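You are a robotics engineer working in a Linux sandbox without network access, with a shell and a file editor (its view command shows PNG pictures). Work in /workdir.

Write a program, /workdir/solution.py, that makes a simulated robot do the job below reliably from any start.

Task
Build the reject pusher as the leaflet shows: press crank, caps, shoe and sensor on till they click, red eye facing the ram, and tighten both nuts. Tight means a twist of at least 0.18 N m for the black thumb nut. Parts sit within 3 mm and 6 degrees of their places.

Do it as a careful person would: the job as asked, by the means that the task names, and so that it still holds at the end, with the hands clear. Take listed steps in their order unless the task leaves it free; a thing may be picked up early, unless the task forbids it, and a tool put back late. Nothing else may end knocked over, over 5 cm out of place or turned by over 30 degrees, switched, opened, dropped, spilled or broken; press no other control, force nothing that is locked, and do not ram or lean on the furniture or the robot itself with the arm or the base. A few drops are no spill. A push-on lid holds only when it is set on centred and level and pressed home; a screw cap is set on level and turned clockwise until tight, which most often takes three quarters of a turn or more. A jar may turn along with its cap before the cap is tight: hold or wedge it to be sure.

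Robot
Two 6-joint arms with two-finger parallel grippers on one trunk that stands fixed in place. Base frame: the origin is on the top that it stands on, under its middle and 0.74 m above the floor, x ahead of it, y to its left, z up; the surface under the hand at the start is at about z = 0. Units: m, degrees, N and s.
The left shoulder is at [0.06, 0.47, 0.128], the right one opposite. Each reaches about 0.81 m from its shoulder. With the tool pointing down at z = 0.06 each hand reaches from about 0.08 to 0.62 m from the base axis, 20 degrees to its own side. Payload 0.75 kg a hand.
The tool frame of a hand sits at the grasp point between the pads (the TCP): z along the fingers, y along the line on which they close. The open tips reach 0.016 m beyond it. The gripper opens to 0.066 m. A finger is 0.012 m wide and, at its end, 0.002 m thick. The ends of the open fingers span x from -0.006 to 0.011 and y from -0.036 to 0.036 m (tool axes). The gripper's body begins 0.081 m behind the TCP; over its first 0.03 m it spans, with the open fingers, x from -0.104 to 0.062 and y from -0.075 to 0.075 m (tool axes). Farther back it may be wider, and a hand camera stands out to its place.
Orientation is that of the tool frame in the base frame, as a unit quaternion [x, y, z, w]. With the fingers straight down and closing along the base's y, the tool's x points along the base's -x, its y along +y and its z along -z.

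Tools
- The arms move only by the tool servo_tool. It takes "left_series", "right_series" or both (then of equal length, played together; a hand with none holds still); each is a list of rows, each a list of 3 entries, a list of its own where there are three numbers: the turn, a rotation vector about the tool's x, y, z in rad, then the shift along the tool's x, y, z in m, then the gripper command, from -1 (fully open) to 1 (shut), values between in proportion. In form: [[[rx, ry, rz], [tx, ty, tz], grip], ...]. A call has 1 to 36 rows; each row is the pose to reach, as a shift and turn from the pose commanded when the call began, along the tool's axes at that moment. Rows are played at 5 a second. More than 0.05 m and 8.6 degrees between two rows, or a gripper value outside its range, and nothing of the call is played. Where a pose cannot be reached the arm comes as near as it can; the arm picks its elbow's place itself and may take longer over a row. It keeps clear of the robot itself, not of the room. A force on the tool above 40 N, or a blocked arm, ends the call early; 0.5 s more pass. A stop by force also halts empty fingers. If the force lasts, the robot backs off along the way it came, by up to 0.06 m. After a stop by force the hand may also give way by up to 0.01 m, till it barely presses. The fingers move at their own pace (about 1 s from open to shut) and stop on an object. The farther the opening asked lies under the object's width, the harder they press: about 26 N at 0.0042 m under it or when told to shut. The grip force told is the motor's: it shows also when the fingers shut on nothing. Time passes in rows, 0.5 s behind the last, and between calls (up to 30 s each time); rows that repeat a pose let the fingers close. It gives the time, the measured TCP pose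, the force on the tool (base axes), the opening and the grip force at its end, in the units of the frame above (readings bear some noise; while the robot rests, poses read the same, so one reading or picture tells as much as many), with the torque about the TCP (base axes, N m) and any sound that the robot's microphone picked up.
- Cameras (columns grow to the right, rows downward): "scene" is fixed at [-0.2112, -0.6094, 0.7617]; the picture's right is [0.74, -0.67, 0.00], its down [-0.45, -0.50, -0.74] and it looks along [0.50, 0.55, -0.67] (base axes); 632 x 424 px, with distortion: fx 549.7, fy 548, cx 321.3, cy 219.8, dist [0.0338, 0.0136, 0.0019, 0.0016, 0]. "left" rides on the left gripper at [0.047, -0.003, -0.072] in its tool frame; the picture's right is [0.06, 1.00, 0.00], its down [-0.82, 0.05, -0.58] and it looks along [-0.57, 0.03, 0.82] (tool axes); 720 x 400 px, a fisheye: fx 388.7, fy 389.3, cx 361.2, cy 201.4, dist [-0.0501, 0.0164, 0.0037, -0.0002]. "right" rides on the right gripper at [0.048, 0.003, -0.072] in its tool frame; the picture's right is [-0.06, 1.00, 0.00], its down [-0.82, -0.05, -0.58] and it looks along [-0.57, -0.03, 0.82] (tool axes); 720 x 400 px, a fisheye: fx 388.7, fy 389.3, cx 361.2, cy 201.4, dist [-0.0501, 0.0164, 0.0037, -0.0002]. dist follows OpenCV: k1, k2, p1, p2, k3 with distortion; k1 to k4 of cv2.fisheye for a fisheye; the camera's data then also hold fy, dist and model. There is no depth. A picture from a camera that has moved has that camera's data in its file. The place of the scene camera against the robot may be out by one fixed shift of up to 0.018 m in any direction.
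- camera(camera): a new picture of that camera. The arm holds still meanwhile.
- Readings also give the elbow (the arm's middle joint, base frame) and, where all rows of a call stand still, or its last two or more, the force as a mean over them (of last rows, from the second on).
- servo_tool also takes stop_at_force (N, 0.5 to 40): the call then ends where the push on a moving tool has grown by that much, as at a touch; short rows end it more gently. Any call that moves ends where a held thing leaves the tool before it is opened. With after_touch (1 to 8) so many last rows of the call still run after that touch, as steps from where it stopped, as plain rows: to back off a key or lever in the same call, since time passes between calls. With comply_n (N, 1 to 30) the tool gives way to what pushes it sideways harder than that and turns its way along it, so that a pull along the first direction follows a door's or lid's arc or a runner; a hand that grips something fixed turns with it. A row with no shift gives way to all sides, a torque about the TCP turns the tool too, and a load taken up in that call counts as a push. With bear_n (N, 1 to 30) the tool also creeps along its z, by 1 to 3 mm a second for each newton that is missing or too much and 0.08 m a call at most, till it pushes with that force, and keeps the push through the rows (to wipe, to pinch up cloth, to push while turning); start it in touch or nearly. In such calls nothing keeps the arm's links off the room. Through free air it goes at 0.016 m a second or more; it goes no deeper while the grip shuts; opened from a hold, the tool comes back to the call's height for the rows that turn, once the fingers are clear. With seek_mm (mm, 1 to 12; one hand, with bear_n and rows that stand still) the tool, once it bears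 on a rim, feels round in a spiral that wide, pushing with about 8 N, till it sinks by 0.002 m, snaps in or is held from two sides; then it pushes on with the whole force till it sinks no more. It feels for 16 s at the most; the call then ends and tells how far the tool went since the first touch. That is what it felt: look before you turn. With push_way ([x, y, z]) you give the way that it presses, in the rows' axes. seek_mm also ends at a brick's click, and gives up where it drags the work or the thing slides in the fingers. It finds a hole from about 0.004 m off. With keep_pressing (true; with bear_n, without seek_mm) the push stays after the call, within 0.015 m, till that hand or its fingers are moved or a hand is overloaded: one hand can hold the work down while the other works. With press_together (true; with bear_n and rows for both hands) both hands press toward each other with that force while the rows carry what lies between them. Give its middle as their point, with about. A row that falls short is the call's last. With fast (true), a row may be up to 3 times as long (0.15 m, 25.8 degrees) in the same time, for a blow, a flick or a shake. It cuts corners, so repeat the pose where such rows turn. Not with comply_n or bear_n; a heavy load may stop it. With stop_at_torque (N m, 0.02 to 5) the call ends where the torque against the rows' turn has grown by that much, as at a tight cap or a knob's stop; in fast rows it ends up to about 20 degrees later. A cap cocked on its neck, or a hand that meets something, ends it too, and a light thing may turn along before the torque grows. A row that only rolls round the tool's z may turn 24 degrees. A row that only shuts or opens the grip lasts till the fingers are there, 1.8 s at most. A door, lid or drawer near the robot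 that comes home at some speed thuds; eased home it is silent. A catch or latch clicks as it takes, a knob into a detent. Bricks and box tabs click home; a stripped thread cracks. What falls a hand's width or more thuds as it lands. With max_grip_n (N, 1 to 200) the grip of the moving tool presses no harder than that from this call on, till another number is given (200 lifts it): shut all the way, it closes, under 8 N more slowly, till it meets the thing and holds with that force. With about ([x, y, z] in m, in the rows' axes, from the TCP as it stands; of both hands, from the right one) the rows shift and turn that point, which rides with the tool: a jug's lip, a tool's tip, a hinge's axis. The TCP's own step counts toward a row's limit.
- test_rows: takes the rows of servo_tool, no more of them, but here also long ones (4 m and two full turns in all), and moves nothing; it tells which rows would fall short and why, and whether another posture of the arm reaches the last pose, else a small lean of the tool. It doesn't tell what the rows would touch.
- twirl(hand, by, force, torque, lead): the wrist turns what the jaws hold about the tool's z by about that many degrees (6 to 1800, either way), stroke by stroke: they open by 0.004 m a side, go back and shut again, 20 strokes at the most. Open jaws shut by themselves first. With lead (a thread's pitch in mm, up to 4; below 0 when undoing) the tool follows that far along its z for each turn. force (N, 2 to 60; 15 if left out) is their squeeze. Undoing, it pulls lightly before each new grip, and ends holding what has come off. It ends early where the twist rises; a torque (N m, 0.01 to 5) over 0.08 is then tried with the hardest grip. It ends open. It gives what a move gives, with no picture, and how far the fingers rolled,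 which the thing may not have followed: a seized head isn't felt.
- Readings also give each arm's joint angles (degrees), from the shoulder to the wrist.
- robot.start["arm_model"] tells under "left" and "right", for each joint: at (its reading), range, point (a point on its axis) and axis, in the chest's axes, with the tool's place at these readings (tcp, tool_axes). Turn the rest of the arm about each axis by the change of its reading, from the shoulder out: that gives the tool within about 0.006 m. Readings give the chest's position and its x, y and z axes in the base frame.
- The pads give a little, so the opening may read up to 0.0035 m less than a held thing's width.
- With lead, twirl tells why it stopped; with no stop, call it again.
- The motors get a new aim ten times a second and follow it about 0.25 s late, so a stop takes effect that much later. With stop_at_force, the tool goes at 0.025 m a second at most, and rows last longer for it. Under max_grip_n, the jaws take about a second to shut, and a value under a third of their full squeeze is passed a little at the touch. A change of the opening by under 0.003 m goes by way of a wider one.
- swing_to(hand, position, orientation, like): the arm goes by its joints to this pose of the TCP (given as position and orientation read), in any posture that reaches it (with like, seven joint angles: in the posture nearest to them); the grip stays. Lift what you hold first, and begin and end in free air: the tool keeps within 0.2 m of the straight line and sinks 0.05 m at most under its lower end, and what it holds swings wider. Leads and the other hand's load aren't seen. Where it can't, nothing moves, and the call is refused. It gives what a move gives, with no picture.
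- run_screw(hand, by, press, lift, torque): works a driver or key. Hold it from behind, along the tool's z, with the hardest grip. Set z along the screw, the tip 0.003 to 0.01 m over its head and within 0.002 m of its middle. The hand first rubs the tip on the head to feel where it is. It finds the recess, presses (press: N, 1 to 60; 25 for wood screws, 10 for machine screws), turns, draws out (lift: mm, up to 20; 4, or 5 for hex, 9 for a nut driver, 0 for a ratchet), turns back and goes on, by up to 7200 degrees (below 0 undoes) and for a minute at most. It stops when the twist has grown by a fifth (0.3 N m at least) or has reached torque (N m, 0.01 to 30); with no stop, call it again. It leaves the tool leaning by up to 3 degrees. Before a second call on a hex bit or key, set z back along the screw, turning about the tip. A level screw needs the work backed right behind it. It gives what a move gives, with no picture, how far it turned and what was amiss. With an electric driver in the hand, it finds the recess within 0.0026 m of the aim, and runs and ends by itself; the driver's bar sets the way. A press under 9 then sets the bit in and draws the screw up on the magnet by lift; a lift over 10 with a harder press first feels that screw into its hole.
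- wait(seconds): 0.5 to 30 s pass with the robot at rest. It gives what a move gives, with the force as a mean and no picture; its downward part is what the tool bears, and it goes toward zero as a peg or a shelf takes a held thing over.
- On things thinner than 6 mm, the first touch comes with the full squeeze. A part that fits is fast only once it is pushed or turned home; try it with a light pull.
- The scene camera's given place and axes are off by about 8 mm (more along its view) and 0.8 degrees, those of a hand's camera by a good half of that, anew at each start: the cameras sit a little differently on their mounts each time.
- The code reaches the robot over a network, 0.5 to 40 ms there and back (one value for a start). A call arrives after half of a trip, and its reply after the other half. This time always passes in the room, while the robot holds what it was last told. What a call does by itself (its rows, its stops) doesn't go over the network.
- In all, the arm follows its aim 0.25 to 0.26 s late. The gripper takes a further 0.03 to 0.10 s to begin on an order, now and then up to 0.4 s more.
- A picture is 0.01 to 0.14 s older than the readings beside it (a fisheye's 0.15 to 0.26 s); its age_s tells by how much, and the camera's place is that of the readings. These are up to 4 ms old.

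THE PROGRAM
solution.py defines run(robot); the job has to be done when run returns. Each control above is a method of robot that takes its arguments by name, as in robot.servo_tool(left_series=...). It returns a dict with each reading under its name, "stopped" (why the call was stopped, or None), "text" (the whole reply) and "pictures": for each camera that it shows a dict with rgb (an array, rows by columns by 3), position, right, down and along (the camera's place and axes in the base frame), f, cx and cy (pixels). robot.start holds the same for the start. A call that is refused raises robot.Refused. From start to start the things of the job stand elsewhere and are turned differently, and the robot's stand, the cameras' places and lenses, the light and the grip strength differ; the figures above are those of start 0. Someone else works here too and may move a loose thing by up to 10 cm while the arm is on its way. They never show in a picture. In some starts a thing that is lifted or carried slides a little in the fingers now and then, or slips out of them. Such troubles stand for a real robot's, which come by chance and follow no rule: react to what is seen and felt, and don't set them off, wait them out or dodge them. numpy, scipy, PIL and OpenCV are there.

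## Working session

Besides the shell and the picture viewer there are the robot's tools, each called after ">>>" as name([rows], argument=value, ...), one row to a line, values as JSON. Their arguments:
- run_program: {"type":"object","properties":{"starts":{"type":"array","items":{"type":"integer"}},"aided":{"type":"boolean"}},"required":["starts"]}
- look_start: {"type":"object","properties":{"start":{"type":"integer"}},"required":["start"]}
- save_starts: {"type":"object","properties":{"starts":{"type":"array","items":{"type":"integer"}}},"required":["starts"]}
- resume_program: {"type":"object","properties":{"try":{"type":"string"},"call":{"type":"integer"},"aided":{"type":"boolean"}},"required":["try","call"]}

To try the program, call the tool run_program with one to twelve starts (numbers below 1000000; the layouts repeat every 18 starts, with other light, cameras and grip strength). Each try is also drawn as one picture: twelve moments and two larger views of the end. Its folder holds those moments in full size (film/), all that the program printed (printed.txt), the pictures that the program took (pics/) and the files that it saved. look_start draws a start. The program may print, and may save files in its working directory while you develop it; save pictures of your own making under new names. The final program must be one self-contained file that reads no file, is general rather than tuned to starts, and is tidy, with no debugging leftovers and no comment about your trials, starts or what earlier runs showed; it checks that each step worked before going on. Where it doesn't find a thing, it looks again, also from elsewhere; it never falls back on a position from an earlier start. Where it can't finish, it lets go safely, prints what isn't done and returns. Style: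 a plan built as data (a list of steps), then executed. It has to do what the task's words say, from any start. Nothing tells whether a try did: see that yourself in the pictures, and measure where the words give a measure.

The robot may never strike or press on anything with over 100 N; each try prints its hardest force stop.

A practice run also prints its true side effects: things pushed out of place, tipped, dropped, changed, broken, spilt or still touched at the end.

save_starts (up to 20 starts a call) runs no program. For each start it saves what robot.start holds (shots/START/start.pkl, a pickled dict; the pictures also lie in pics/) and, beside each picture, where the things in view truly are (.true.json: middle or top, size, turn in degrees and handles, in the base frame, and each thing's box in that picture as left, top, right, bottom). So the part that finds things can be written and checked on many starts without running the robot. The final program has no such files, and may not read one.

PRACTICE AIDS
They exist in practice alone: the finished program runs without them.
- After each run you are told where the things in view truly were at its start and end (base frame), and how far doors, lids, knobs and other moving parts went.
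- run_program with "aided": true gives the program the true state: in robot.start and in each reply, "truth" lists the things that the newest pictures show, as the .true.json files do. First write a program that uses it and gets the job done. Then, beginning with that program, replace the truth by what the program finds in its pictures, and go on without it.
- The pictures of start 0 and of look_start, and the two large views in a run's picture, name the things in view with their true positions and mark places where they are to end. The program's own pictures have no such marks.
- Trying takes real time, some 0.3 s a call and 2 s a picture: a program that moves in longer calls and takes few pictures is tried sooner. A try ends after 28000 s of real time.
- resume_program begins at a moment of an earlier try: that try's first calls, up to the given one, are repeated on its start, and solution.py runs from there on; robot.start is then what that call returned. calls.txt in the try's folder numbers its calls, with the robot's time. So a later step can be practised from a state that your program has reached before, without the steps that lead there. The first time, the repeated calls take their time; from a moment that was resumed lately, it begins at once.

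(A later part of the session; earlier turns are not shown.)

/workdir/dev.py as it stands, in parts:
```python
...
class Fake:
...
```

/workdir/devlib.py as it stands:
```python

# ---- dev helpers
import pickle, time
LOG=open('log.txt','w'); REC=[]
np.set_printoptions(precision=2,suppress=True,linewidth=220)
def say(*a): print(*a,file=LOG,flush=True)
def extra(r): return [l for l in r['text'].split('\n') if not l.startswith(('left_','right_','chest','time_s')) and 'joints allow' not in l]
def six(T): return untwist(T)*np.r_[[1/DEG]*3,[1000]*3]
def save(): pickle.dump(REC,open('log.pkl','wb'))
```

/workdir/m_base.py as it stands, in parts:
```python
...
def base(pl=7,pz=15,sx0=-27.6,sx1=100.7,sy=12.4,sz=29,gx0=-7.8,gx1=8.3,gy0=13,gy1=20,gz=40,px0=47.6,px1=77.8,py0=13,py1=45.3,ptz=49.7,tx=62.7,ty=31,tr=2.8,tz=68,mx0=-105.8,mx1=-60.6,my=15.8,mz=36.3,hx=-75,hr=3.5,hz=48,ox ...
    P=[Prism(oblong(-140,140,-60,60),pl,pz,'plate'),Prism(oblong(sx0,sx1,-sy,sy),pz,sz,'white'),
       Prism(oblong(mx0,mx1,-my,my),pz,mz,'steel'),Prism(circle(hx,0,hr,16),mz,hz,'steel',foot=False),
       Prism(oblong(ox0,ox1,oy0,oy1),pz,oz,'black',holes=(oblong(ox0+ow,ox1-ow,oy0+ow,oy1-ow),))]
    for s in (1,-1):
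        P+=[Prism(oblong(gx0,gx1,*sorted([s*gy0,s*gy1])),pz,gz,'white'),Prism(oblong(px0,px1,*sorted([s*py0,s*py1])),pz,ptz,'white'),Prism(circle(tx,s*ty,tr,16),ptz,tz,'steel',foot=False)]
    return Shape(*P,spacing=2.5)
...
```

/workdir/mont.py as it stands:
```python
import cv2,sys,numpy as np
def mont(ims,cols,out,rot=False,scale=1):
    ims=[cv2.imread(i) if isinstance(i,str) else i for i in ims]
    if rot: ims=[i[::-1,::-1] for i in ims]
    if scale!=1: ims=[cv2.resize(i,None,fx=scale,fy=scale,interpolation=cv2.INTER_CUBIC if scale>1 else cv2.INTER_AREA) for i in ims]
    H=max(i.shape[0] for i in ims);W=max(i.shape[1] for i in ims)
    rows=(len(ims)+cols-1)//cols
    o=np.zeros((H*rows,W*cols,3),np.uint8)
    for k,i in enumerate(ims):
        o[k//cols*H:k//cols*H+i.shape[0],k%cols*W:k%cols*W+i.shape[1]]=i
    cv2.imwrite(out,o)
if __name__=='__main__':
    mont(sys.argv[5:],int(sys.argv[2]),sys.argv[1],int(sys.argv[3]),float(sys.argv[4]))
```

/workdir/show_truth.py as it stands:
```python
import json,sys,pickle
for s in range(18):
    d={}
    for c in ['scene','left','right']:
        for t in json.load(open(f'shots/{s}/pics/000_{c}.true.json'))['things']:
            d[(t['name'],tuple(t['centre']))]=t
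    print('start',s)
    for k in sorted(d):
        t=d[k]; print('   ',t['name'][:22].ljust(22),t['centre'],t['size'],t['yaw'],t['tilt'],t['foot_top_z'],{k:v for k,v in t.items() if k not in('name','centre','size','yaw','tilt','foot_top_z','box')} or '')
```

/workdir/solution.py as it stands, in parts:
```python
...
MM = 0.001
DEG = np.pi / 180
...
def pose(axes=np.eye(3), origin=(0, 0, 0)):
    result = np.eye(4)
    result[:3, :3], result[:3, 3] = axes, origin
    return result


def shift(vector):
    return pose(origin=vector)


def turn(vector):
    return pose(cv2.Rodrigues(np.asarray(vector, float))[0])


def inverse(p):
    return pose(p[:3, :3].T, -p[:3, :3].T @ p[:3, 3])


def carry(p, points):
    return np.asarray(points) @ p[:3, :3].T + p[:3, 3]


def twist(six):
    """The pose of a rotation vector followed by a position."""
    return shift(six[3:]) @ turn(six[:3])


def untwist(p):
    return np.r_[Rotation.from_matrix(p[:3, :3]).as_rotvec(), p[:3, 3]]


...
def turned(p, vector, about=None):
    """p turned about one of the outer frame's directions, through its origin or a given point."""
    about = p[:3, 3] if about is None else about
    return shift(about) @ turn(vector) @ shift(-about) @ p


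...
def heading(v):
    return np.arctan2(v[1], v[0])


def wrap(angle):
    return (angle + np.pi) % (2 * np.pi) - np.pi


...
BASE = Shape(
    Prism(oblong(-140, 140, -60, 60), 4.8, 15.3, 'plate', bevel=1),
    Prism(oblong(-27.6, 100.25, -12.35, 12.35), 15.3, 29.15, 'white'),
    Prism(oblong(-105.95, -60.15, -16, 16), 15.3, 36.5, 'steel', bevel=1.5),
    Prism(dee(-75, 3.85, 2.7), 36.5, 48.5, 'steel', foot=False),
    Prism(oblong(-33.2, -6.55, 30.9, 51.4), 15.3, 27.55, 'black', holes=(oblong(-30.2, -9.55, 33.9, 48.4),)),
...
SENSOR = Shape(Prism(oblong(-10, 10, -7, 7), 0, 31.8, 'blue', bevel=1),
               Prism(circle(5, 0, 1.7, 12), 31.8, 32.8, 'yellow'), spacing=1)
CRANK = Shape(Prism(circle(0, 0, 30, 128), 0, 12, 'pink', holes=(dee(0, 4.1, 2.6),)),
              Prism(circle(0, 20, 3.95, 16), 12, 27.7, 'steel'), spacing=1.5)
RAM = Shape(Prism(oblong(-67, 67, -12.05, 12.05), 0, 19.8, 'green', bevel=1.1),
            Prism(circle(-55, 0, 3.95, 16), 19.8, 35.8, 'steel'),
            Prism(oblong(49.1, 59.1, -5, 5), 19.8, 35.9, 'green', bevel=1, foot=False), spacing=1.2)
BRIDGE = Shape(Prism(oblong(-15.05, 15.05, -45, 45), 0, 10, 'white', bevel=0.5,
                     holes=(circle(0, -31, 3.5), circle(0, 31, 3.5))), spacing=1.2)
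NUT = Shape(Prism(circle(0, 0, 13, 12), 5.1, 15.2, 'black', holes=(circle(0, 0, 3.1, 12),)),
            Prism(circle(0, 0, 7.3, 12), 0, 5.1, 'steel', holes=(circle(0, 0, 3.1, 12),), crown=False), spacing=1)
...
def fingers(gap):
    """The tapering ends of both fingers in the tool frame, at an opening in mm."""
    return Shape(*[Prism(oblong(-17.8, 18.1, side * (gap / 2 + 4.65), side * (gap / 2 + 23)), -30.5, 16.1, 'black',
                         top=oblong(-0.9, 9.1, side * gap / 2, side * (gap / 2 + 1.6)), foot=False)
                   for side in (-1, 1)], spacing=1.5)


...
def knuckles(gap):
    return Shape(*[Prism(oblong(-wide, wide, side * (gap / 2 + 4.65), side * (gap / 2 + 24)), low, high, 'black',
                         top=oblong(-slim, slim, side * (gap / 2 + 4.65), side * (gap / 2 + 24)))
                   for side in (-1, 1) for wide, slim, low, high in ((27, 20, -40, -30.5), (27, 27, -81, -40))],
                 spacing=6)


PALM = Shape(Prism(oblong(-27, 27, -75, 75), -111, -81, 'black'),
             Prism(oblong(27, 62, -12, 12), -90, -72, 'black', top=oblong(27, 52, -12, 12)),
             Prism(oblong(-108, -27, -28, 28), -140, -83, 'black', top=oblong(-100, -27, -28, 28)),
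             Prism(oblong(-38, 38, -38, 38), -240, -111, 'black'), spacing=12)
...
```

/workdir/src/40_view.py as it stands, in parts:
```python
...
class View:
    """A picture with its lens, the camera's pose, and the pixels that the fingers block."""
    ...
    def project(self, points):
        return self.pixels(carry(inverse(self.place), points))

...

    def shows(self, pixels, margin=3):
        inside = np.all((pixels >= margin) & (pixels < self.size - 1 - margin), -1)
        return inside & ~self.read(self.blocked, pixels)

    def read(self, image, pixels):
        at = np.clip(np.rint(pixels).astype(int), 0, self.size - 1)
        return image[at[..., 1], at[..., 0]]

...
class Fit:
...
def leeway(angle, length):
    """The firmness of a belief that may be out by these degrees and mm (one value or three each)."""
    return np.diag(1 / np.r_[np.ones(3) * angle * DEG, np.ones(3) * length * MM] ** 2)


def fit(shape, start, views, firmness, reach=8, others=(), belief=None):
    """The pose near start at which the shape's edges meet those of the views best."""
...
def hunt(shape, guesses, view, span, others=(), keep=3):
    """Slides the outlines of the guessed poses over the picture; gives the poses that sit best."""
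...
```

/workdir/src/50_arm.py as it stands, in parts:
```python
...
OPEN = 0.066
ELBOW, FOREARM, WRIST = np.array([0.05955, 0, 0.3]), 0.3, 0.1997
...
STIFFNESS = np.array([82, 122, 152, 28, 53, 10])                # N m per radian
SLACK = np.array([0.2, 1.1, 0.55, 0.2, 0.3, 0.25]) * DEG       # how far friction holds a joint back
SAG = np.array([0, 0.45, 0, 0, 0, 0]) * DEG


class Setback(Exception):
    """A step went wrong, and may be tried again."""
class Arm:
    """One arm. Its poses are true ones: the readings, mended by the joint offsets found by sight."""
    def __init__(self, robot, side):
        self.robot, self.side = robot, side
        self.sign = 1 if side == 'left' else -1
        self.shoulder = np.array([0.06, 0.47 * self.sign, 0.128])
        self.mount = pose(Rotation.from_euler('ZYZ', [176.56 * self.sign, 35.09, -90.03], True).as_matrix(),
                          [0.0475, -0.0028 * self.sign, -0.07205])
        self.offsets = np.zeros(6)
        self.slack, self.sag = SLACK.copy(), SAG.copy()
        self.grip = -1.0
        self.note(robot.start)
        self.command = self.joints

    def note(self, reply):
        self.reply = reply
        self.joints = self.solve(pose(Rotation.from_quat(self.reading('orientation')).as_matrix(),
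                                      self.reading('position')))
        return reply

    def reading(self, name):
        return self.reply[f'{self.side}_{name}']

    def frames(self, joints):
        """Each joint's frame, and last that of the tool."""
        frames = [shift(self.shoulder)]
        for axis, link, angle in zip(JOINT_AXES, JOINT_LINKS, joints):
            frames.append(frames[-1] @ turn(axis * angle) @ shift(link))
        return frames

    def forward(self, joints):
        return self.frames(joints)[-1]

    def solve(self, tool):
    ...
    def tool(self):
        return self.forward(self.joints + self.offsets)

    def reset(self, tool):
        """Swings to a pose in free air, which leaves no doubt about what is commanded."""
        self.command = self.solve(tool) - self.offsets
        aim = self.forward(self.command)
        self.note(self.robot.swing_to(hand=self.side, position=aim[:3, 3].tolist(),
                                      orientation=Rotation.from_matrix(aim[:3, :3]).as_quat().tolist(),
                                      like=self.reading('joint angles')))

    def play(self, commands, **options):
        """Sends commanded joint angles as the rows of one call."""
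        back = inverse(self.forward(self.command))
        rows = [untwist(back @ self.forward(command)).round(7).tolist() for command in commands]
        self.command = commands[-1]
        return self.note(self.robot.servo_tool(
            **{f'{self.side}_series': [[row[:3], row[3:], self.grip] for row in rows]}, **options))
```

```bash
cd /workdir && python - <<'E'
s=open('src/50_arm.py').read()
s=s.replace("""SLACK = np.array([0.2, 1.1, 0.55, 0.2, 0.3, 0.25]) * DEG       # how far friction holds a joint back
SAG = np.array([0, 0.45, 0, 0, 0, 0]) * DEG
""","""SLACK = np.array([0.15, 0.35, 0.48, 0.11, 0.25, 0.17]) * DEG    # how far friction holds a joint back
SAG = np.array([0, 0, 0.42, 0, 0, 0]) * DEG                     # how far weight pulls it
SHOULDER_SLACK, SHOULDER_SAG = 1.7 * DEG, 2.8 * DEG             # more of both for each metre of reach
""")
s=s.replace("""        self.grip = -1.0
""","""        self.grip = -1.0
        self.gains = np.ones(3)
""")
s=s[:s.index("    def play(self")]+'''    def lead(self, joints, ways):
        """How far the command has to be ahead of joints that move these ways (-1 to 1 each)."""
        lead = ways * self.slack - self.sag
        reach = norm((self.frames(joints)[3][:3, 3] - self.shoulder)[:2])
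        lead[1] += (ways[1] * SHOULDER_SLACK - SHOULDER_SAG) * reach
        return lead

    def play(self, commands, **options):
        """Sends commanded joint angles as rows. Gives the words of the replies."""
        steps, text = [self.command], ''
        for command in commands:
            change = untwist(inverse(self.forward(steps[-1])) @ self.forward(command))
            count = int(max(norm(change[:3]) / (8 * DEG), norm(change[3:]) / 0.046)) + 1
            steps += list(np.linspace(steps[-1], command, count + 1)[1:])
        for first in range(1, len(steps), 36):
            back = inverse(self.forward(self.command))
            rows = [untwist(back @ self.forward(step)).round(7).tolist() for step in steps[first:first + 36]]
            self.note(self.robot.servo_tool(
                **{f'{self.side}_series': [[row[:3], row[3:], self.grip] for row in rows]}, **options))
            self.command = steps[first + len(rows) - 1]
            text += self.reply['text']
            if self.reply['stopped'] or 'out of reach' in text:
                self.command = self.joints
                raise Setback(f'the {self.side} arm was held up')
        return text

    def follow(self, path, free=True, rest=2):
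        """Moves through true joint angles. In free air, learns from where the joints come to rest."""
        start = before = self.joints
        ways, commands = np.zeros(6), []
        for joints in np.array(path) - self.offsets:
            ways = np.clip(ways + (joints - before) / (0.1 * SLACK), -1, 1)
            commands.append(joints + self.lead(joints, ways))
            before = joints
        text = self.play(commands + commands[-1:] * rest)
        if free:
            short = np.clip(before - self.joints, -0.5 * DEG, 0.5 * DEG) * (np.abs(ways) > 0.9)
            self.sag -= 0.25 * short
            self.slack = np.clip(self.slack + 0.15 * ways * short, 0.3 * SLACK, 2 * SLACK)
        return text

    def line(self, start, goal, pace):
        """Joint angles along a straight line that starts and ends gently."""
        change = untwist(inverse(start) @ goal)
        count = int(1.5 * max(norm(change[:3]) / (6 * DEG), norm(change[3:]) / pace)) + 1
        return [self.solve(start @ twist(change * share)) for share in eased(count)]

    def glide(self, goal, pace=0.012, free=True):
        return self.follow(self.line(self.tool, goal, pace), free)

    def settle(self, goal, across=1 * MM, up=1 * MM, point=0 * Z, tries=8):
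        """Moves to a pose and mends it till a point of the tool is that near its place."""
        for _ in range(tries):
            miss = carry(goal, point) - carry(self.tool, point)
            askew = norm(untwist(inverse(goal) @ self.tool)[:3])
            if norm(miss[..., :2], axis=-1).max() < across and np.abs(miss[..., 2]).max() < up and askew < 0.8 * DEG:
                break
            self.glide(goal)

    def push(self, force):
        """Bears straight down with about that force on what the tool already touches."""
        rates = self.rates()
        ways = np.clip(np.linalg.solve(rates, np.r_[0 * Z, -Z]) * 5, -1, 1) * (force > 0)
        full = self.joints + self.lead(self.joints, ways) + rates[3:].T @ (-force * Z) / STIFFNESS
        return self.play(list(np.linspace(self.command, full, 4)[1:]) + [full] * 2)

    @property
    def gap(self):
        return self.reading('gripper_width')

    def set_fingers(self, gap, **options):
        self.grip = float(np.clip(1 - 2 * gap / OPEN, -1, 1))
        return self.play([self.command] * 2, **options)

    def hand(self, tool, gap):
        """The solids of the hand at a pose and an opening."""
        gap = round(gap / MM)
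        return [(fingers(gap), tool), (knuckles(gap), tool), (PALM, tool)]

    def look(self):
        picture = self.robot.camera(camera=self.side)['pictures'][self.side]
        view = View(picture, self.tool @ self.mount, self.gains)
        view.block(self.hand(self.tool, self.gap)[:2])
        return view


def eased(count):
    shares = np.arange(1, count + 1) / count
    return shares * shares * (3 - 2 * shares)


'''
s=s.replace("        start = before = self.joints\n","        before = self.joints\n")
open('src/50_arm.py','w').write(s)
s=open('src/40_view.py').read()
s=s.replace("""    def shows(self""","""    def block(self, solids):
        \"\"\"Leaves out the pixels that these solids cover.\"\"\"
        covered = np.zeros(self.blocked.shape, np.uint8)
        for shape, at in solids:
            pixels = np.rint(self.project(carry(at, shape.points))).astype(np.int32)
            for owner in range(len(shape.prisms)):
                cv2.fillConvexPoly(covered, cv2.convexHull(pixels[shape.owners == owner]), 1)
        self.blocked = cv2.dilate(covered, np.ones((7, 7))) > 0

    def shows(self""")
open('src/40_view.py','w').write(s)
E
cat > exp2.py <<'E'
DOWN=pose(np.diag([-1.,1,-1]))
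def jm(a,T):
    q0,q=a.joints+a.offsets,a.solve(T)
    n=int(1.4*max(norm(a.tool[:3,3]-T[:3,3])/0.04,norm(untwist(inverse(a.tool)@T)[:3])/(8*DEG),abs(q-q0).max()/(12*DEG)))+1
    a.follow([q0+(q-q0)*s for s in eased(n)])
def up(T,z=.135): T=T.copy(); T[2,3]=max(z,T[2,3]); return T
def look(a,tag):
    v=a.look(); REC.append(dict(tag=tag,rgb=v.rgb.astype(np.uint8),place=v.place,blocked=np.packbits(v.blocked),tool=a.tool,fits=[])); return v
def best(name,sh,G,v,span,F,others=(),belief=None):
    c=hunt(sh,G,v,span,others) if span else G
    f=max((fit(sh,g,[v],F,8,others,belief) for g in c),key=lambda f:f.score,default=Fit(G[0])); REC[-1]['fits'].append((name,f.at,f.score)); return f
def about(T,dz=.008,da=3): return [shift(Z*z)@turned(T,Z*x*DEG) for x in (-da,0,da) for z in (-dz,0,dz)]
def handeye(a):
    v=View(a.robot.start['pictures'][a.side],a.mount); sh=fingers(66)
    f=max((fit(sh,g,[v],leeway(.35,4),8,belief=pose()) for g in hunt(sh,[shift(a.mount[:3,2]*d*MM) for d in range(-12,13,3)],v,45)),key=lambda f:f.score)
    a.mount=inverse(f.at)@a.mount; say(a.side,'mount',six(f.at),f.score)
def calibrate(a,B):
    D=[]
    for yaw,pitch,x,y,z in ((0,20,0,0,.16),(0,5,-.02,.03,.12),(-70,15,0,.03,.14),(-150,20,0,.03,.14),(60,20,-.02,.03,.14)):
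        jm(a,shift([B[0,3]+x,B[1,3]+y*a.sign,z])@turn(Z*yaw*a.sign*DEG)@turn(Y*pitch*DEG)@DOWN)
        v=look(a,'cal'); f=best('BASE',BASE,about(B),v,60,leeway(5,20)); D.append((a.joints,B@inverse(f.at)@a.tool)); say('cal',f.score,f.share)
    def res(x):
        return np.r_[np.ravel([six(inverse(a.forward(q+x*DEG))@T)*[3,3,3,1,1,1] for q,T in D]),x/3]
    s=least_squares(res,np.zeros(6)); a.offsets=s.x*DEG; say('offsets',s.x,np.abs(s.fun).max())
def pick(a,name,sh,T,G,width):
    a.set_fingers(min(OPEN,width+.02))
    jm(a,up(T@G)); a.glide(shift(Z*.06)@T@G,.03)
    f=best(name,sh,about(T,.004),look(a,name),40,leeway([1,1,5],10)); say(name,'far',six(inverse(T)@f.at),f.score); T=f.at
    a.settle(shift(Z*(sh.most[2]-G[2,3]+.016+.008))@T@G)
    f=best(name,sh,[T],look(a,name),12,leeway([1,1,2],3),belief=T); say(name,'near',six(inverse(T)@f.at),f.score); T=f.at
    a.settle(shift(Z*(sh.most[2]-G[2,3]+.016+.008))@T@G)
    a.settle(T@G); H=inverse(a.tool)@T
    a.set_fingers(0); say('closed',a.gap,a.reading('gripper_force'),extra(a.reply),'moved',six(inverse(T@inverse(H))@a.tool))
    a.glide(shift(Z*.03)@a.tool)
    f=best(name,sh,[a.tool@H],look(a,name),12,leeway(3,3),belief=a.tool@H); H2=inverse(a.tool)@f.at; say('in hand',six(H2@G),'vs before',six(inverse(H)@H2),f.score,a.gap)
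    a.glide(up(a.tool),.03)
    return H2
def place(a,name,sh,H,B,S,depth,mounted,holes,off,round_=False):
    jm(a,up(B@S@inverse(H)))
    def goal(h):
        T=B@shift([*off,h])@S
        if round_: T=turned(T,Z*wrap(heading((a.tool@H)[:3,0])-heading(T[:3,0])))
        return T@inverse(H)
    for h in (.02,.004,.004):
        a.settle(goal(depth+h),.6*MM,1*MM,carry(H,holes))
        v=look(a,name+' hover')
        f=best(name,sh,[a.tool@H],v,0,leeway(1,1)); say(' hand',six(inverse(a.tool@H)@f.at),round(f.score,2),end=''); H=inverse(a.tool)@f.at
        g=best('BASE',BASE,[B],v,12,leeway(.5,3),[(sh,f.at)]+[(m,B@s) for m,s in mounted],B); say(' base',six(inverse(B@S)@g.at@S),round(g.score,2),g.count); B=g.at
    def rel(): return six(inverse(B@S)@a.tool@H)
    n=a.reply['time_s']
    a.settle(goal(depth+.0015),.3*MM,.8*MM,carry(H,holes),12); say(' aligned',rel(),a.reply['time_s']-n)
    a.glide(goal(depth-.004),.0015,False); say(' down',rel(),a.reading('wrist_force'),extra(a.reply))
    if rel()[5]>depth*1000-2:
        a.push(5); say(' push',rel(),extra(a.reply))
    if rel()[5]>depth*1000-2:
        look(a,name+' stuck')
        a.play([a.command]*3,bear_n=10,seek_mm=3); say(' seek',rel(),extra(a.reply),(a.command-a.joints)/DEG)
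    return H,B,rel
def run(robot):
    try: go(robot)
    finally: save()
def go(robot):
    truth=robot.start['truth']
    def T(name,k=0):
        t=sorted([t for t in truth if name in t['name']],key=lambda t:-t['centre'][0])[k]; return shift([*t['centre'][:2],t['foot_top_z'][0]])@turn(Z*t['yaw']*DEG)
    L,R=arms=[Arm(robot,s) for s in ('left','right')]
    B=T('pusher base'); park=lambda a: shift([0.3,0.4*a.sign,0.25])@DOWN
    off=np.array([0,int(robot.start['pictures']['left']['rgb'].sum())%3*.6*MM]); say('off',off*1000)
    for a in arms: handeye(a); a.reset(shift([0.28,0.3*a.sign,0.25])@DOWN)
    for a in (R,L): calibrate(a,B); a.base=B; jm(a,park(a))
    mounted=[]
    for a,name,tn,sh,point,axes,width,S,depth,holes,force in (
        (L,'SENSOR',('sensor',),SENSOR,(0,0,21),(0,180),14,shift([-.0199,.04115,.0153]),12.3,[(10,0,0),(-10,0,0)],30),
        (L,'CRANK',('crank',),CRANK,(0,0,6.5),range(0,360,30),60,shift([-.075,0,.037]),11.5,[(0,0,0)],30),
        (L,'RAM',('green ram',),RAM,(-28,0,10),(0,180),24,shift([.05746,0,.0292]),20.7,[(-55,0,0),(10,0,0)],0),
        (R,'BRIDGE',('bridge',),BRIDGE,(0,0,6.5),(90,270),30,shift([.06245,0,.05]),18,[(0,31,0),(0,-31,0)],0),
        (R,'NUT',('nut',1),NUT,(0,0,9),range(15,360,30),25,shift([.06245,-.03105,.06]),8,[(0,0,0)],0)):
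        P=T(*tn); holes=np.array(holes)*MM; depth*=MM
        Gs=[shift(np.array(point)*MM)@turn(Z*x*DEG)@DOWN@shift([-.0035*(name!='NUT'),0,-.012]) for x in axes]
        G=min(Gs,key=lambda G:max(abs(a.solve(P@G)[5]),abs(a.solve(B@S@G)[5])))
        if a is R and L.tool[1,3]<.3: jm(L,park(L))
        H=pick(a,name,sh,P,G,width*MM)
        H,a.base,rel=place(a,name,sh,H,a.base,S,depth,mounted,holes,off,name=='NUT')
        if name=='NUT':
            look(a,'nut on')
            for k in range(6):
                a.note(robot.twirl(hand=a.side,by=720,lead=1,torque=.25)); say(' twirl',rel(),a.gap,a.reply['time_s'],extra(a.reply),a.joints/DEG); look(a,'twirled')
                say([t for t in robot.camera(camera=a.side)['truth'] if 'nut' in t['name']])
            break
        a.glide(shift(-Z*(rel()[5]+1)*MM*(.6 if force else 1))@a.tool,.003,False); say(' further',rel(),a.reading('wrist_force'),extra(a.reply))
        for F in range(5,force+1,5):
            t=a.push(F); say(' push',F,rel(),a.reading('wrist_force'),extra(a.reply))
            if 'click' in t: break
        a.push(0); say(' relaxed',rel())
        a.set_fingers(min(OPEN,width*MM+.008)); a.glide(shift(Z*.04)@a.tool)
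        v=look(a,name+' done'); f=best(name,sh,[a.base@S],v,20,leeway(3,5),[(BASE,a.base)]); mounted.append((sh,S))
        g=best('BASE',BASE,[a.base],v,12,leeway(.5,3),[(m,a.base@s) for m,s in mounted],a.base); say(' seen at',six(inverse(g.at)@f.at),f.score,g.score)
        a.glide(up(a.tool),.03); a.reset(up(a.tool,.15))
E
cat src/*.py devlib.py exp2.py > solution.py; python show_truth.py | awk '/^start/{printf "\n%s %s: ",$1,$2} /crank|ram|bridge|sensor|nut/{n=split($0,a,"]"); split(a[3],b," "); if(b[2]>0) printf "%s(%s) ",$2,b[2]}'
```

```text
start 0: 
start 1: thumb(90) ram(5) 
start 2: 
start 3: thumb(48) ram(5) 
start 4: 
start 5: ram(6) 
start 6: sensor(90) ram(7) 
start 7: ram(6) 
start 8: crank(9) 
start 9: ram(4) bridge(8) 
start 10: 
start 11: 
start 12: crank(14) 
start 13: ram(5) 
start 14: 
start 15: ram(77) 
start 16: bridge(26) 
start 17: 
```

>>> run_program(starts=[2,10,11], aided=true)

```text
start 2: the program crashed; ended at 88 s after 43 calls; force stops 0; side effects: pusher sensor is still touched; picture: runs/008_start2/film.png
truly, at the start (base frame, m): pusher base with its motor middle [0.255, 0.02, 0.034], turned -87.0 degrees; green ram middle [0.389, 0.311, 0.018], turned -82.0 degrees; purple link middle [0.303, 0.266, 0.019], turned -90.0 degrees; white bridge middle [0.335, -0.419, 0.005], turned -104.0 degrees; pink crank disc middle [0.283, 0.493, 0.014], turned 100.0 degrees; yellow pin cap middle [0.15, -0.085, 0.007], turned -80.0 degrees; yellow pin cap middle [0.035, -0.248, 0.007], turned 33.0 degrees; black thumb nut middle [0.232, -0.409, 0.008], turned 28.0 degrees; black thumb nut middle [0.357, -0.093, 0.008], turned 80.0 degrees; pink pusher shoe middle [0.216, -0.286, 0.018], turned 27.0 degrees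; blue sensor middle [0.257, 0.249, 0.024], turned 56.0 degrees; leaflet middle [0.517, 0.013, 0.133], turned -91.0 degrees; left parts board of the reject pusher middle [0.263, 0.314, 0.008], turned -90.0 degrees; right parts board of the reject pusher middle [0.263, -0.246, 0.004], turned -90.0 degrees
truly, at the end (base frame, m): pusher base with its motor middle [0.255, 0.02, 0.034], turned -87.0 degrees; green ram middle [0.389, 0.311, 0.018], turned -82.0 degrees; purple link middle [0.303, 0.266, 0.019], turned -90.0 degrees; white bridge middle [0.335, -0.419, 0.005], turned -104.0 degrees; pink crank disc middle [0.283, 0.493, 0.014], turned 100.0 degrees; yellow pin cap middle [0.15, -0.085, 0.007], turned -80.0 degrees; yellow pin cap middle [0.035, -0.248, 0.007], turned 33.0 degrees; black thumb nut middle [0.232, -0.409, 0.008], turned 28.0 degrees; black thumb nut middle [0.357, -0.093, 0.008], turned 80.0 degrees; pink pusher shoe middle [0.216, -0.286, 0.018], turned 27.0 degrees; blue sensor middle [0.296, 0.041, 0.062], turned -87.0 degrees; leaflet middle [0.517, 0.013, 0.133], turned -91.0 degrees; left parts board of the reject pusher middle [0.263, 0.314, 0.008], turned -90.0 degrees; right parts board of the reject pusher middle [0.263, -0.246, 0.004], turned -90.0 degrees
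Traceback (most recent call last):
  File "solution.py", line 728, in run
    try: go(robot)
         ~~^^^^^^^
  File "solution.py", line 751, in go
    H,a.base,rel=place(a,name,sh,H,a.base,S,depth,mounted,holes,off,name=='NUT')
                 ~~~~~^^^^^^^^^^^^^^^^^^^^^^^^^^^^^^^^^^^^^^^^^^^^^^^^^^^^^^^^^^
  File "solution.py", line 715, in place
    f=best(name,sh,[a.tool@H],v,0,leeway(1,1)); say(' hand',six(inverse(a.tool@H)@f.at),round(f.score,2),end=''); H=inverse(a.tool)@f.at
                                                ~~~^^^^^^^^^^^^^^^^^^^^^^^^^^^^^^^^^^^^^^^^^^^^^^^^^^^^^^^^^^^^^
TypeError: say() got an unexpected keyword argument 'end'

start 10: the program crashed; ended at 84 s after 43 calls; force stops 0; side effects: pusher sensor is still touched; picture: runs/008_start10/film.png
truly, at the start (base frame, m): pusher base with its motor middle [0.28, 0.031, 0.034], turned -98.0 degrees; green ram middle [0.229, 0.323, 0.026], turned 51.0 degrees; purple link middle [0.303, 0.266, 0.019], turned -90.0 degrees; white bridge middle [0.045, -0.184, 0.005], turned 145.0 degrees; pink crank disc middle [0.436, 0.371, 0.014], turned -28.0 degrees; yellow pin cap middle [0.097, -0.295, 0.007], turned -41.0 degrees; yellow pin cap middle [0.36, -0.188, 0.007], turned 162.0 degrees; black thumb nut middle [0.216, -0.328, 0.016], turned -13.0 degrees; black thumb nut middle [0.306, -0.333, 0.016], turned -58.0 degrees; pink pusher shoe middle [0.133, -0.141, 0.01], turned 161.0 degrees; blue sensor middle [0.083, 0.244, 0.016], turned -62.0 degrees; leaflet middle [0.522, 0.053, 0.133], turned -97.0 degrees; left parts board of the reject pusher middle [0.263, 0.314, 0.008], turned -90.0 degrees; right parts board of the reject pusher middle [0.263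, -0.246, 0.004], turned -90.0 degrees
truly, at the end (base frame, m): pusher base with its motor middle [0.28, 0.031, 0.034], turned -98.0 degrees; green ram middle [0.229, 0.323, 0.026], turned 51.0 degrees; purple link middle [0.303, 0.266, 0.019], turned -90.0 degrees; white bridge middle [0.045, -0.184, 0.005], turned 145.0 degrees; pink crank disc middle [0.436, 0.371, 0.014], turned -28.0 degrees; yellow pin cap middle [0.097, -0.295, 0.007], turned -41.0 degrees; yellow pin cap middle [0.36, -0.188, 0.007], turned 162.0 degrees; black thumb nut middle [0.216, -0.328, 0.016], turned -13.0 degrees; black thumb nut middle [0.306, -0.333, 0.016], turned -58.0 degrees; pink pusher shoe middle [0.133, -0.141, 0.01], turned 161.0 degrees; blue sensor middle [0.325, 0.045, 0.061], turned -98.0 degrees; leaflet middle [0.522, 0.053, 0.133], turned -97.0 degrees; left parts board of the reject pusher middle [0.263, 0.314, 0.008], turned -90.0 degrees; right parts board of the reject pusher middle [0.263, -0.246, 0.004], turned -90.0 degrees
Traceback (most recent call last):
  File "solution.py", line 728, in run
    try: go(robot)
         ~~^^^^^^^
  File "solution.py", line 751, in go
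    H,a.base,rel=place(a,name,sh,H,a.base,S,depth,mounted,holes,off,name=='NUT')
                 ~~~~~^^^^^^^^^^^^^^^^^^^^^^^^^^^^^^^^^^^^^^^^^^^^^^^^^^^^^^^^^^
  File "solution.py", line 715, in place
    f=best(name,sh,[a.tool@H],v,0,leeway(1,1)); say(' hand',six(inverse(a.tool@H)@f.at),round(f.score,2),end=''); H=inverse(a.tool)@f.at
                                                ~~~^^^^^^^^^^^^^^^^^^^^^^^^^^^^^^^^^^^^^^^^^^^^^^^^^^^^^^^^^^^^^
TypeError: say() got an unexpected keyword argument 'end'

start 11: the program crashed; ended at 93 s after 45 calls; force stops 0; side effects: pusher sensor is still touched; picture: runs/008_start11/film.png
truly, at the start (base frame, m): pusher base with its motor middle [0.268, 0.022, 0.034], turned -84.0 degrees; green ram middle [0.09, 0.216, 0.018], turned -117.0 degrees; purple link middle [0.303, 0.266, 0.019], turned -90.0 degrees; white bridge middle [0.228, -0.321, 0.013], turned 151.0 degrees; pink crank disc middle [0.453, 0.326, 0.014], turned -122.0 degrees; yellow pin cap middle [0.289, -0.419, 0.007], turned 46.0 degrees; yellow pin cap middle [0.139, -0.217, 0.007], turned -173.0 degrees; black thumb nut middle [0.253, -0.227, 0.016], turned -176.0 degrees; black thumb nut middle [0.116, -0.159, 0.008], turned 165.0 degrees; pink pusher shoe middle [0.053, -0.184, 0.01], turned -13.0 degrees; blue sensor middle [0.211, 0.431, 0.016], turned 84.0 degrees; leaflet middle [0.548, 0.035, 0.133], turned -98.0 degrees; right parts board of the reject pusher middle [0.263, -0.246, 0.004], turned -90.0 degrees; left parts board of the reject pusher middle [0.263, 0.314, 0.008], turned -90.0 degrees
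truly, at the end (base frame, m): pusher base with its motor middle [0.268, 0.022, 0.034], turned -84.0 degrees; green ram middle [0.09, 0.216, 0.018], turned -117.0 degrees; purple link middle [0.303, 0.266, 0.019], turned -90.0 degrees; white bridge middle [0.228, -0.321, 0.013], turned 151.0 degrees; pink crank disc middle [0.453, 0.326, 0.014], turned -122.0 degrees; yellow pin cap middle [0.289, -0.419, 0.007], turned 46.0 degrees; yellow pin cap middle [0.139, -0.217, 0.007], turned -173.0 degrees; black thumb nut middle [0.253, -0.227, 0.016], turned -176.0 degrees; black thumb nut middle [0.116, -0.159, 0.008], turned 165.0 degrees; pink pusher shoe middle [0.053, -0.184, 0.01], turned -13.0 degrees; blue sensor middle [0.308, 0.047, 0.062], turned -83.0 degrees; leaflet middle [0.548, 0.035, 0.133], turned -98.0 degrees; left parts board of the reject pusher middle [0.263, 0.314, 0.008], turned -90.0 degrees; right parts board of the reject pusher middle [0.263, -0.246, 0.004], turned -90.0 degrees
Traceback (most recent call last):
  File "solution.py", line 728, in run
    try: go(robot)
         ~~^^^^^^^
  File "solution.py", line 751, in go
    H,a.base,rel=place(a,name,sh,H,a.base,S,depth,mounted,holes,off,name=='NUT')
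                 ~~~~~^^^^^^^^^^^^^^^^^^^^^^^^^^^^^^^^^^^^^^^^^^^^^^^^^^^^^^^^^^
  File "solution.py", line 715, in place
    f=best(name,sh,[a.tool@H],v,0,leeway(1,1)); say(' hand',six(inverse(a.tool@H)@f.at),round(f.score,2),end=''); H=inverse(a.tool)@f.at
                                                ~~~^^^^^^^^^^^^^^^^^^^^^^^^^^^^^^^^^^^^^^^^^^^^^^^^^^^^^^^^^^^^^
TypeError: say() got an unexpected keyword argument 'end'
```

```bash
cd /workdir && cat runs/008_start2/log.txt | cut -c1-400
```

```text
off [0.  0.6]
left mount [-0.03  0.56 -0.7   1.69 -1.35 -8.75] 0.8692515917332643
right mount [-0.08  0.06 -0.09 -3.1   3.04  1.89] 0.8537076371201145
cal 0.5978055422972042 0.8047210300429185
cal 0.6564806574336107 0.811377245508982
cal 0.7095297805667451 0.8071748878923767
cal 0.6666163454458841 0.7594142259414226
cal 0.6701739806867956 0.725103734439834
offsets [ 1.64  0.08  0.18 -3.75 -1.31 -2.31] 1.7620420819137974
cal 0.6862682721295377 0.8142548596112311
cal 0.5954014095694892 0.7196738022426096
cal 0.6754912900220507 0.8965153115100317
cal 0.6733579983151385 0.6700111482720178
cal 0.5834153232950408 0.6549145299145299
offsets [ 1.21  0.34 -0.79 -0.65  3.06  1.24] 1.5575788525132443
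SENSOR far [ 0.53 -0.29  0.11 -1.66  2.49  2.17] 0.5416531060897221
SENSOR near [-0.37 -0.28 -0.53 -0.6  -0.21 -0.02] 0.669047206036638
closed 0.0129 33.0 [] moved [-0.15  0.06  0.   -0.26  0.45  0.79]
in hand [ 0.27  0.96 -0.13  0.38  0.06  0.36] vs before [-0.3   0.93  0.39 -0.49 -0.69 -0.16] 0.729485313240356 0.0129
```

```bash
cd /workdir && sed -i 's/^def say(\*a): print(\*a,file=LOG,flush=True)/def say(*a,**k): print(*a,file=LOG,flush=True,**k)/' devlib.py && python - <<'E'
s=open('exp2.py').read()
s=s.replace("    finally: save()","    except Exception:\n        import traceback; say(traceback.format_exc()[-600:])\n    save()")
open('exp2.py','w').write(s)
E
cat src/*.py devlib.py exp2.py > solution.py
```

```text
(no output)
```

>>> run_program(starts=[2,11], aided=true)

```text
start 2: the program ran to its end; ended at 109 s after 61 calls; force stops 1, the hardest at 40 N; side effects: pusher sensor is still touched; picture: runs/009_start2/film.png
truly, at the start (base frame, m): pusher base with its motor middle [0.255, 0.02, 0.034], turned -87.0 degrees; green ram middle [0.389, 0.311, 0.018], turned -82.0 degrees; purple link middle [0.303, 0.266, 0.019], turned -90.0 degrees; white bridge middle [0.335, -0.419, 0.005], turned -104.0 degrees; pink crank disc middle [0.283, 0.493, 0.014], turned 100.0 degrees; yellow pin cap middle [0.15, -0.085, 0.007], turned -80.0 degrees; yellow pin cap middle [0.035, -0.248, 0.007], turned 33.0 degrees; black thumb nut middle [0.232, -0.409, 0.008], turned 28.0 degrees; black thumb nut middle [0.357, -0.093, 0.008], turned 80.0 degrees; pink pusher shoe middle [0.216, -0.286, 0.018], turned 27.0 degrees; blue sensor middle [0.257, 0.249, 0.024], turned 56.0 degrees; leaflet middle [0.517, 0.013, 0.133],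 turned -91.0 degrees; left parts board of the reject pusher middle [0.263, 0.314, 0.008], turned -90.0 degrees; right parts board of the reject pusher middle [0.263, -0.246, 0.004], turned -90.0 degrees
truly, at the end (base frame, m): pusher base with its motor middle [0.255, 0.02, 0.034], turned -87.0 degrees; green ram middle [0.389, 0.311, 0.018], turned -82.0 degrees; purple link middle [0.303, 0.266, 0.019], turned -90.0 degrees; white bridge middle [0.335, -0.419, 0.005], turned -104.0 degrees; pink crank disc middle [0.283, 0.493, 0.014], turned 100.0 degrees; yellow pin cap middle [0.15, -0.085, 0.007], turned -80.0 degrees; yellow pin cap middle [0.035, -0.248, 0.007], turned 33.0 degrees; black thumb nut middle [0.232, -0.409, 0.008], turned 28.0 degrees; black thumb nut middle [0.357, -0.093, 0.008], turned 80.0 degrees; pink pusher shoe middle [0.216, -0.286, 0.018], turned 27.0 degrees; blue sensor middle [0.295, 0.043, 0.034], turned -88.0 degrees; leaflet middle [0.517, 0.013, 0.133], turned -91.0 degrees; left parts board of the reject pusher middle [0.263, 0.314, 0.008], turned -90.0 degrees; right parts board of the reject pusher middle [0.263, -0.246, 0.004], turned -90.0 degrees

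start 11: the program ran to its end; ended at 112 s after 61 calls; force stops 1, the hardest at 40 N; side effects: pusher sensor is still touched; picture: runs/009_start11/film.png
truly, at the start (base frame, m): pusher base with its motor middle [0.268, 0.022, 0.034], turned -84.0 degrees; green ram middle [0.09, 0.216, 0.018], turned -117.0 degrees; purple link middle [0.303, 0.266, 0.019], turned -90.0 degrees; white bridge middle [0.228, -0.321, 0.013], turned 151.0 degrees; pink crank disc middle [0.453, 0.326, 0.014], turned -122.0 degrees; yellow pin cap middle [0.289, -0.419, 0.007], turned 46.0 degrees; yellow pin cap middle [0.139, -0.217, 0.007], turned -173.0 degrees; black thumb nut middle [0.253, -0.227, 0.016], turned -176.0 degrees; black thumb nut middle [0.116, -0.159, 0.008], turned 165.0 degrees; pink pusher shoe middle [0.053, -0.184, 0.01], turned -13.0 degrees; blue sensor middle [0.211, 0.431, 0.016], turned 84.0 degrees; leaflet middle [0.548, 0.035, 0.133], turned -98.0 degrees; right parts board of the reject pusher middle [0.263, -0.246, 0.004], turned -90.0 degrees; left parts board of the reject pusher middle [0.263, 0.314, 0.008], turned -90.0 degrees
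truly, at the end (base frame, m): pusher base with its motor middle [0.268, 0.022, 0.034], turned -84.0 degrees; green ram middle [0.09, 0.216, 0.018], turned -117.0 degrees; purple link middle [0.303, 0.266, 0.019], turned -90.0 degrees; white bridge middle [0.228, -0.321, 0.013], turned 151.0 degrees; pink crank disc middle [0.453, 0.326, 0.014], turned -122.0 degrees; yellow pin cap middle [0.289, -0.419, 0.007], turned 46.0 degrees; yellow pin cap middle [0.139, -0.217, 0.007], turned -173.0 degrees; black thumb nut middle [0.253, -0.227, 0.016], turned -176.0 degrees; black thumb nut middle [0.116, -0.159, 0.008], turned 165.0 degrees; pink pusher shoe middle [0.053, -0.184, 0.01], turned -13.0 degrees; blue sensor middle [0.307, 0.047, 0.034], turned -85.0 degrees; leaflet middle [0.548, 0.035, 0.133], turned -98.0 degrees; left parts board of the reject pusher middle [0.263, 0.314, 0.008], turned -90.0 degrees; right parts board of the reject pusher middle [0.263, -0.246, 0.004], turned -90.0 degrees
```

```bash
cd /workdir && grep -v '^cal' runs/009_start2/log.txt | cut -c1-500;  grep -v '^cal' runs/009_start11/log.txt | cut -c1-300
```

```text
off [0.  0.6]
left mount [-0.03  0.56 -0.7   1.69 -1.35 -8.75] 0.8692515917332643
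right mount [-0.08  0.06 -0.09 -3.1   3.04  1.89] 0.8537076371201145
offsets [ 1.64  0.1   0.13 -3.76 -1.26 -2.26] 1.4560152500730021
offsets [ 1.21  0.35 -0.81 -0.65  3.07  1.2 ] 1.49694011885294
SENSOR far [ 1.02 -0.37 -0.43 -1.42  2.62  1.29] 0.6006642565696271
SENSOR near [-1.01  0.16 -0.38 -0.95 -0.53  0.78] 0.6688379305086823
closed 0.0129 33.2 [] moved [ 0.   -0.   -0.   -0.05  0.28  0.5 ]
in hand [ 0.23  0.42  0.1  -0.17  0.03  1.19] vs before [-0.25  0.55 -0.29 -0.16 -0.09 -0.48] 0.7070149808037558 0.0129
 hand [-0.69  1.05  0.46 -0.32 -0.43  0.05] 0.66 base [ 0.42 -0.5   0.11 -0.82  0.07 -0.85] 0.61 366
 hand [ 0.56  0.09  0.59  0.13  0.25 -0.29] 0.62 base [ 0.04 -0.05 -0.08  0.1  -0.39  0.38] 0.61 311
 hand [ 0.79 -0.46  0.58 -0.29  0.39  0.64] 0.55 base [-0.07 -0.15  0.04  0.11 -0.04  0.06] 0.6 307
 aligned [ 0.01  0.04  0.06 -0.25  0.72 13.07] 2.299999999999997
 down [-0.14  0.21  0.07 -0.91 -0.08  8.21] [0.1, 0.7, 4.6] []
 further [-0.06  0.12  0.07 -0.58  0.36  4.86] [1.2, -4.6, 12.4] ['heard: snap']
 push 5 [-0.06  0.12 -0.09 -0.49  0.26  4.76] [5.4, -8.1, 19.6] []
 push 10 [-0.07 -0.04 -0.09 -0.29  0.15  4.53] [5.4, -10.9, 30.5] []
Traceback (most recent call last):
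  File "solution.py", line 728, in run
    try: go(robot)
         ~~^^^^^^^
  File "solution.py", line 762, in go
    t=a.push(F); say(' push',F,rel(),a.reading('wrist_force'),extra(a.reply))
  File "solution.py", line 633, in push
    return self.play(list(np.linspace(self.command, full, 4)[1:]) + [full] * 2)
           ~~~~~~~~~^^^^^^^^^^^^^^^^^^^^^^^^^^^^^^^^^^^^^^^^^^^^^^^^^^^^^^^^^^^
  File "solution.py", line 592, in play
    raise Setback(f'the {self.side} arm was held up')
<run_path>.Setback: the left arm was held up

off [0.  1.2]
left mount [-0.41 -0.35  0.32 -2.95  0.25 -1.33] 0.8966395183739898
right mount [-0.08 -0.26  0.18 -0.88 -1.42  7.6 ] 0.8247190546187648
offsets [-0.02 -0.18 -0.4  -0.62  0.87 -3.06] 1.0211621294663062
offsets [-1.61  0.37 -0.61  3.43 -1.24 -1.57] 1.4249399554078213
SENSOR far [-0.13 -0.25 -0.6   2.46 -6.41  1.52] 0.7971125119438668
SENSOR near [-0.37  1.86 -0.2  -0.86 -0.68 -0.46] 0.7651198041969577
closed 0.0128 26.4 [] moved [-0.01 -0.    0.   -0.4   0.26  0.29]
in hand [-0.51 -0.74  0.26 -0.18 -0.06  0.25] vs before [ 0.65 -0.44  0.12  0.16  0.67 -0.12] 0.8283601381506459 0.0128
 hand [-0.35 -0.    1.02 -0.3  -0.3  -1.28] 0.71 base [-0.16 -0.63  0.03  0.54 -0.04 -1.3 ] 0.63 359
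 hand [ 0.44 -0.03  0.59 -0.05  0.22 -0.03] 0.63 base [ 0.02 -0.12  0.03 -0.01 -0.21  0.17] 0.58 320
 hand [ 0.24 -0.07  0.25 -0.08  0.13  0.18] 0.6 base [-0.03 -0.06  0.01  0.04 -0.01 -0.08] 0.58 319
 aligned [ 0.04  0.09 -0.19 -0.18  1.1  13.98] 8.099999999999994
 down [ 0.04  0.07  0.16 -0.38  0.56  8.47] [2.8, -3.2, 5.0] []
 further [ 0.1  -0.02  0.12 -0.36  0.38  5.27] [2.5, -4.5, 12.4] ['heard: snap']
 push 5 [ 0.08 -0.18  0.2  -0.26  0.45  5.16] [6.1, -9.8, 18.6] []
 push 10 [ 0.17 -0.12  0.36 -0.29  0.5   5.08] [4.2, -6.5, 27.6] []
Traceback (most recent call last):
  File "solution.py", line 728, in run
    try: go(robot)
         ~~^^^^^^^
  File "solution.py", line 762, in go
    t=a.push(F); say(' push',F,rel(),a.reading('wrist_force'),extra(a.reply))
  File "solution.py", line 633, in push
    return self.play(list(np.linspace(self.command, full, 4)[1:]) + [full] * 2)
           ~~~~~~~~~^^^^^^^^^^^^^^^^^^^^^^^^^^^^^^^^^^^^^^^^^^^^^^^^^^^^^^^^^^^
  File "solution.py", line 592, in play
    raise Setback(f'the {self.side} arm was held up')
<run_path>.Setback: the left arm was held up
```

```bash
cd /workdir && tail -8 runs/009_start2/calls.txt | cut -c1-400; cat > t.py <<'E'
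from dev import *
for s in (0,2):
  L=pickle.load(open(f'runs/007_start{s}/log.pkl','rb'))
  for side in ('left','right'):
    M=[l for l in L if l[0]=='m' and l[1]==side]; a=Arm(Fake(M[0][3]),side); E=[];T=[]
    for l in M:
        a.note(l[3]); J=a.rates(); F=np.array(a.reading('wrist_force')); t=np.array(a.reading('torque'))
        E.append(l[2]-a.joints-a.lead(a.joints,np.zeros(6))); T.append(-J.T@np.r_[t+np.cross(-a.tool[:3,2]*WRIST,F),F])
    E=np.array(E);T=np.array(T); print([np.polyfit(E[:,j],T[:,j],1).round(1).tolist() for j in range(6)],[round(np.corrcoef(E[:,j],T[:,j])[0,1],2).item() for j in range(6)])
print(l[3]['text'])
E
python t.py
```

```text
54 99.0 s camera
55 100.2 s servo_tool
56 101.3 s servo_tool
57 103.3 s servo_tool
58 104.8 s servo_tool
59 106.3 s servo_tool
60 107.8 s servo_tool
61 109.1 s servo_tool
[[108.0, 0.1], [124.9, -0.6], [160.5, -0.4], [20.6, 0.0], [30.4, -0.0], [5.2, 0.0]] [0.72, 0.98, 0.78, 0.5, 0.47, 0.47]
[[87.9, -0.0], [127.4, -0.7], [190.6, -0.2], [-1.3, -0.0], [47.9, -0.0], [5.1, 0.0]] [0.58, 0.98, 0.89, -0.03, 0.67, 0.49]
[[54.8, 0.0], [122.5, -0.7], [174.6, -0.3], [3.1, 0.0], [18.3, -0.0], [8.0, -0.0]] [0.46, 0.98, 0.82, 0.08, 0.26, 0.56]
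[[67.8, 0.0], [121.4, -0.7], [152.9, -0.2], [16.0, -0.0], [34.6, 0.0], [7.1, 0.0]] [0.56, 0.98, 0.8, 0.59, 0.41, 0.56]
time_s: 204.4
left_position: [0.2802, 0.2998, 0.2454]
left_orientation: [-0.003, 1.0, 0.005, -0.005]
left_wrist_force: [0.5, 0.0, -0.3]
left_mean force: [1.01, -0.68, -0.14]
left_torque: [-0.01, 0.01, 0.02]
left_gripper_width: 0.066
left_gripper_force: 0.1
left_joint angles: [37.7, -14.7, 0.0, 102.4, 0.0, 93.1, 37.9]
left_elbow: [0.0451, 0.4811, 0.4329]
right_position: [0.282, -0.2973, 0.2432]
right_orientation: [0.0, 1.0, -0.008, -0.009]
right_wrist_force: [8.5, 7.8, 5.1]
right_mean force: [8.68, 7.73, 4.27]
right_torque: [0.16, -0.23, -0.01]
right_gripper_width: 0.066
right_gripper_force: 0.1
right_joint angles: [37.9, -13.8, 0.0, 102.1, 0.0, 93.1, 37.8]
right_elbow: [0.0491, -0.4791, 0.4342]
right joints allow a turn about the tool's z of: [130.0, -210.0]
chest position: [-0.0002, 0.0001, 0.128]
chest axes: [[1.0, 0.0, 0.0], [0.0, 1.0, 0.0], [0.0, 0.0, 1.0]]
```

```bash
cd /workdir && sed -i 's/^STIFFNESS = .*/STIFFNESS = np.array([160, 250, 320, 50, 100, 15])              # N m per radian/' src/50_arm.py && python - <<'E'
s=open('exp2.py').read()
s=s.replace("shift([-.0199,.04115,.0153]),12.3","shift([-.0199,.04115,.018]),9.6")
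s=s.replace("""            t=a.push(F); say""","""            if 'heard' in a.reply['text'] or a.reading('wrist_force')[2]>26: break
            t=a.push(F); say""").replace("range(5,force+1,5)","range(4,force+1,4)")
s=s.replace("v,0,leeway(1,1))","v,0,leeway(.2,.5))")
open('exp2.py','w').write(s)
E
cat src/*.py devlib.py exp2.py > solution.py
```

```text
(no output)
```

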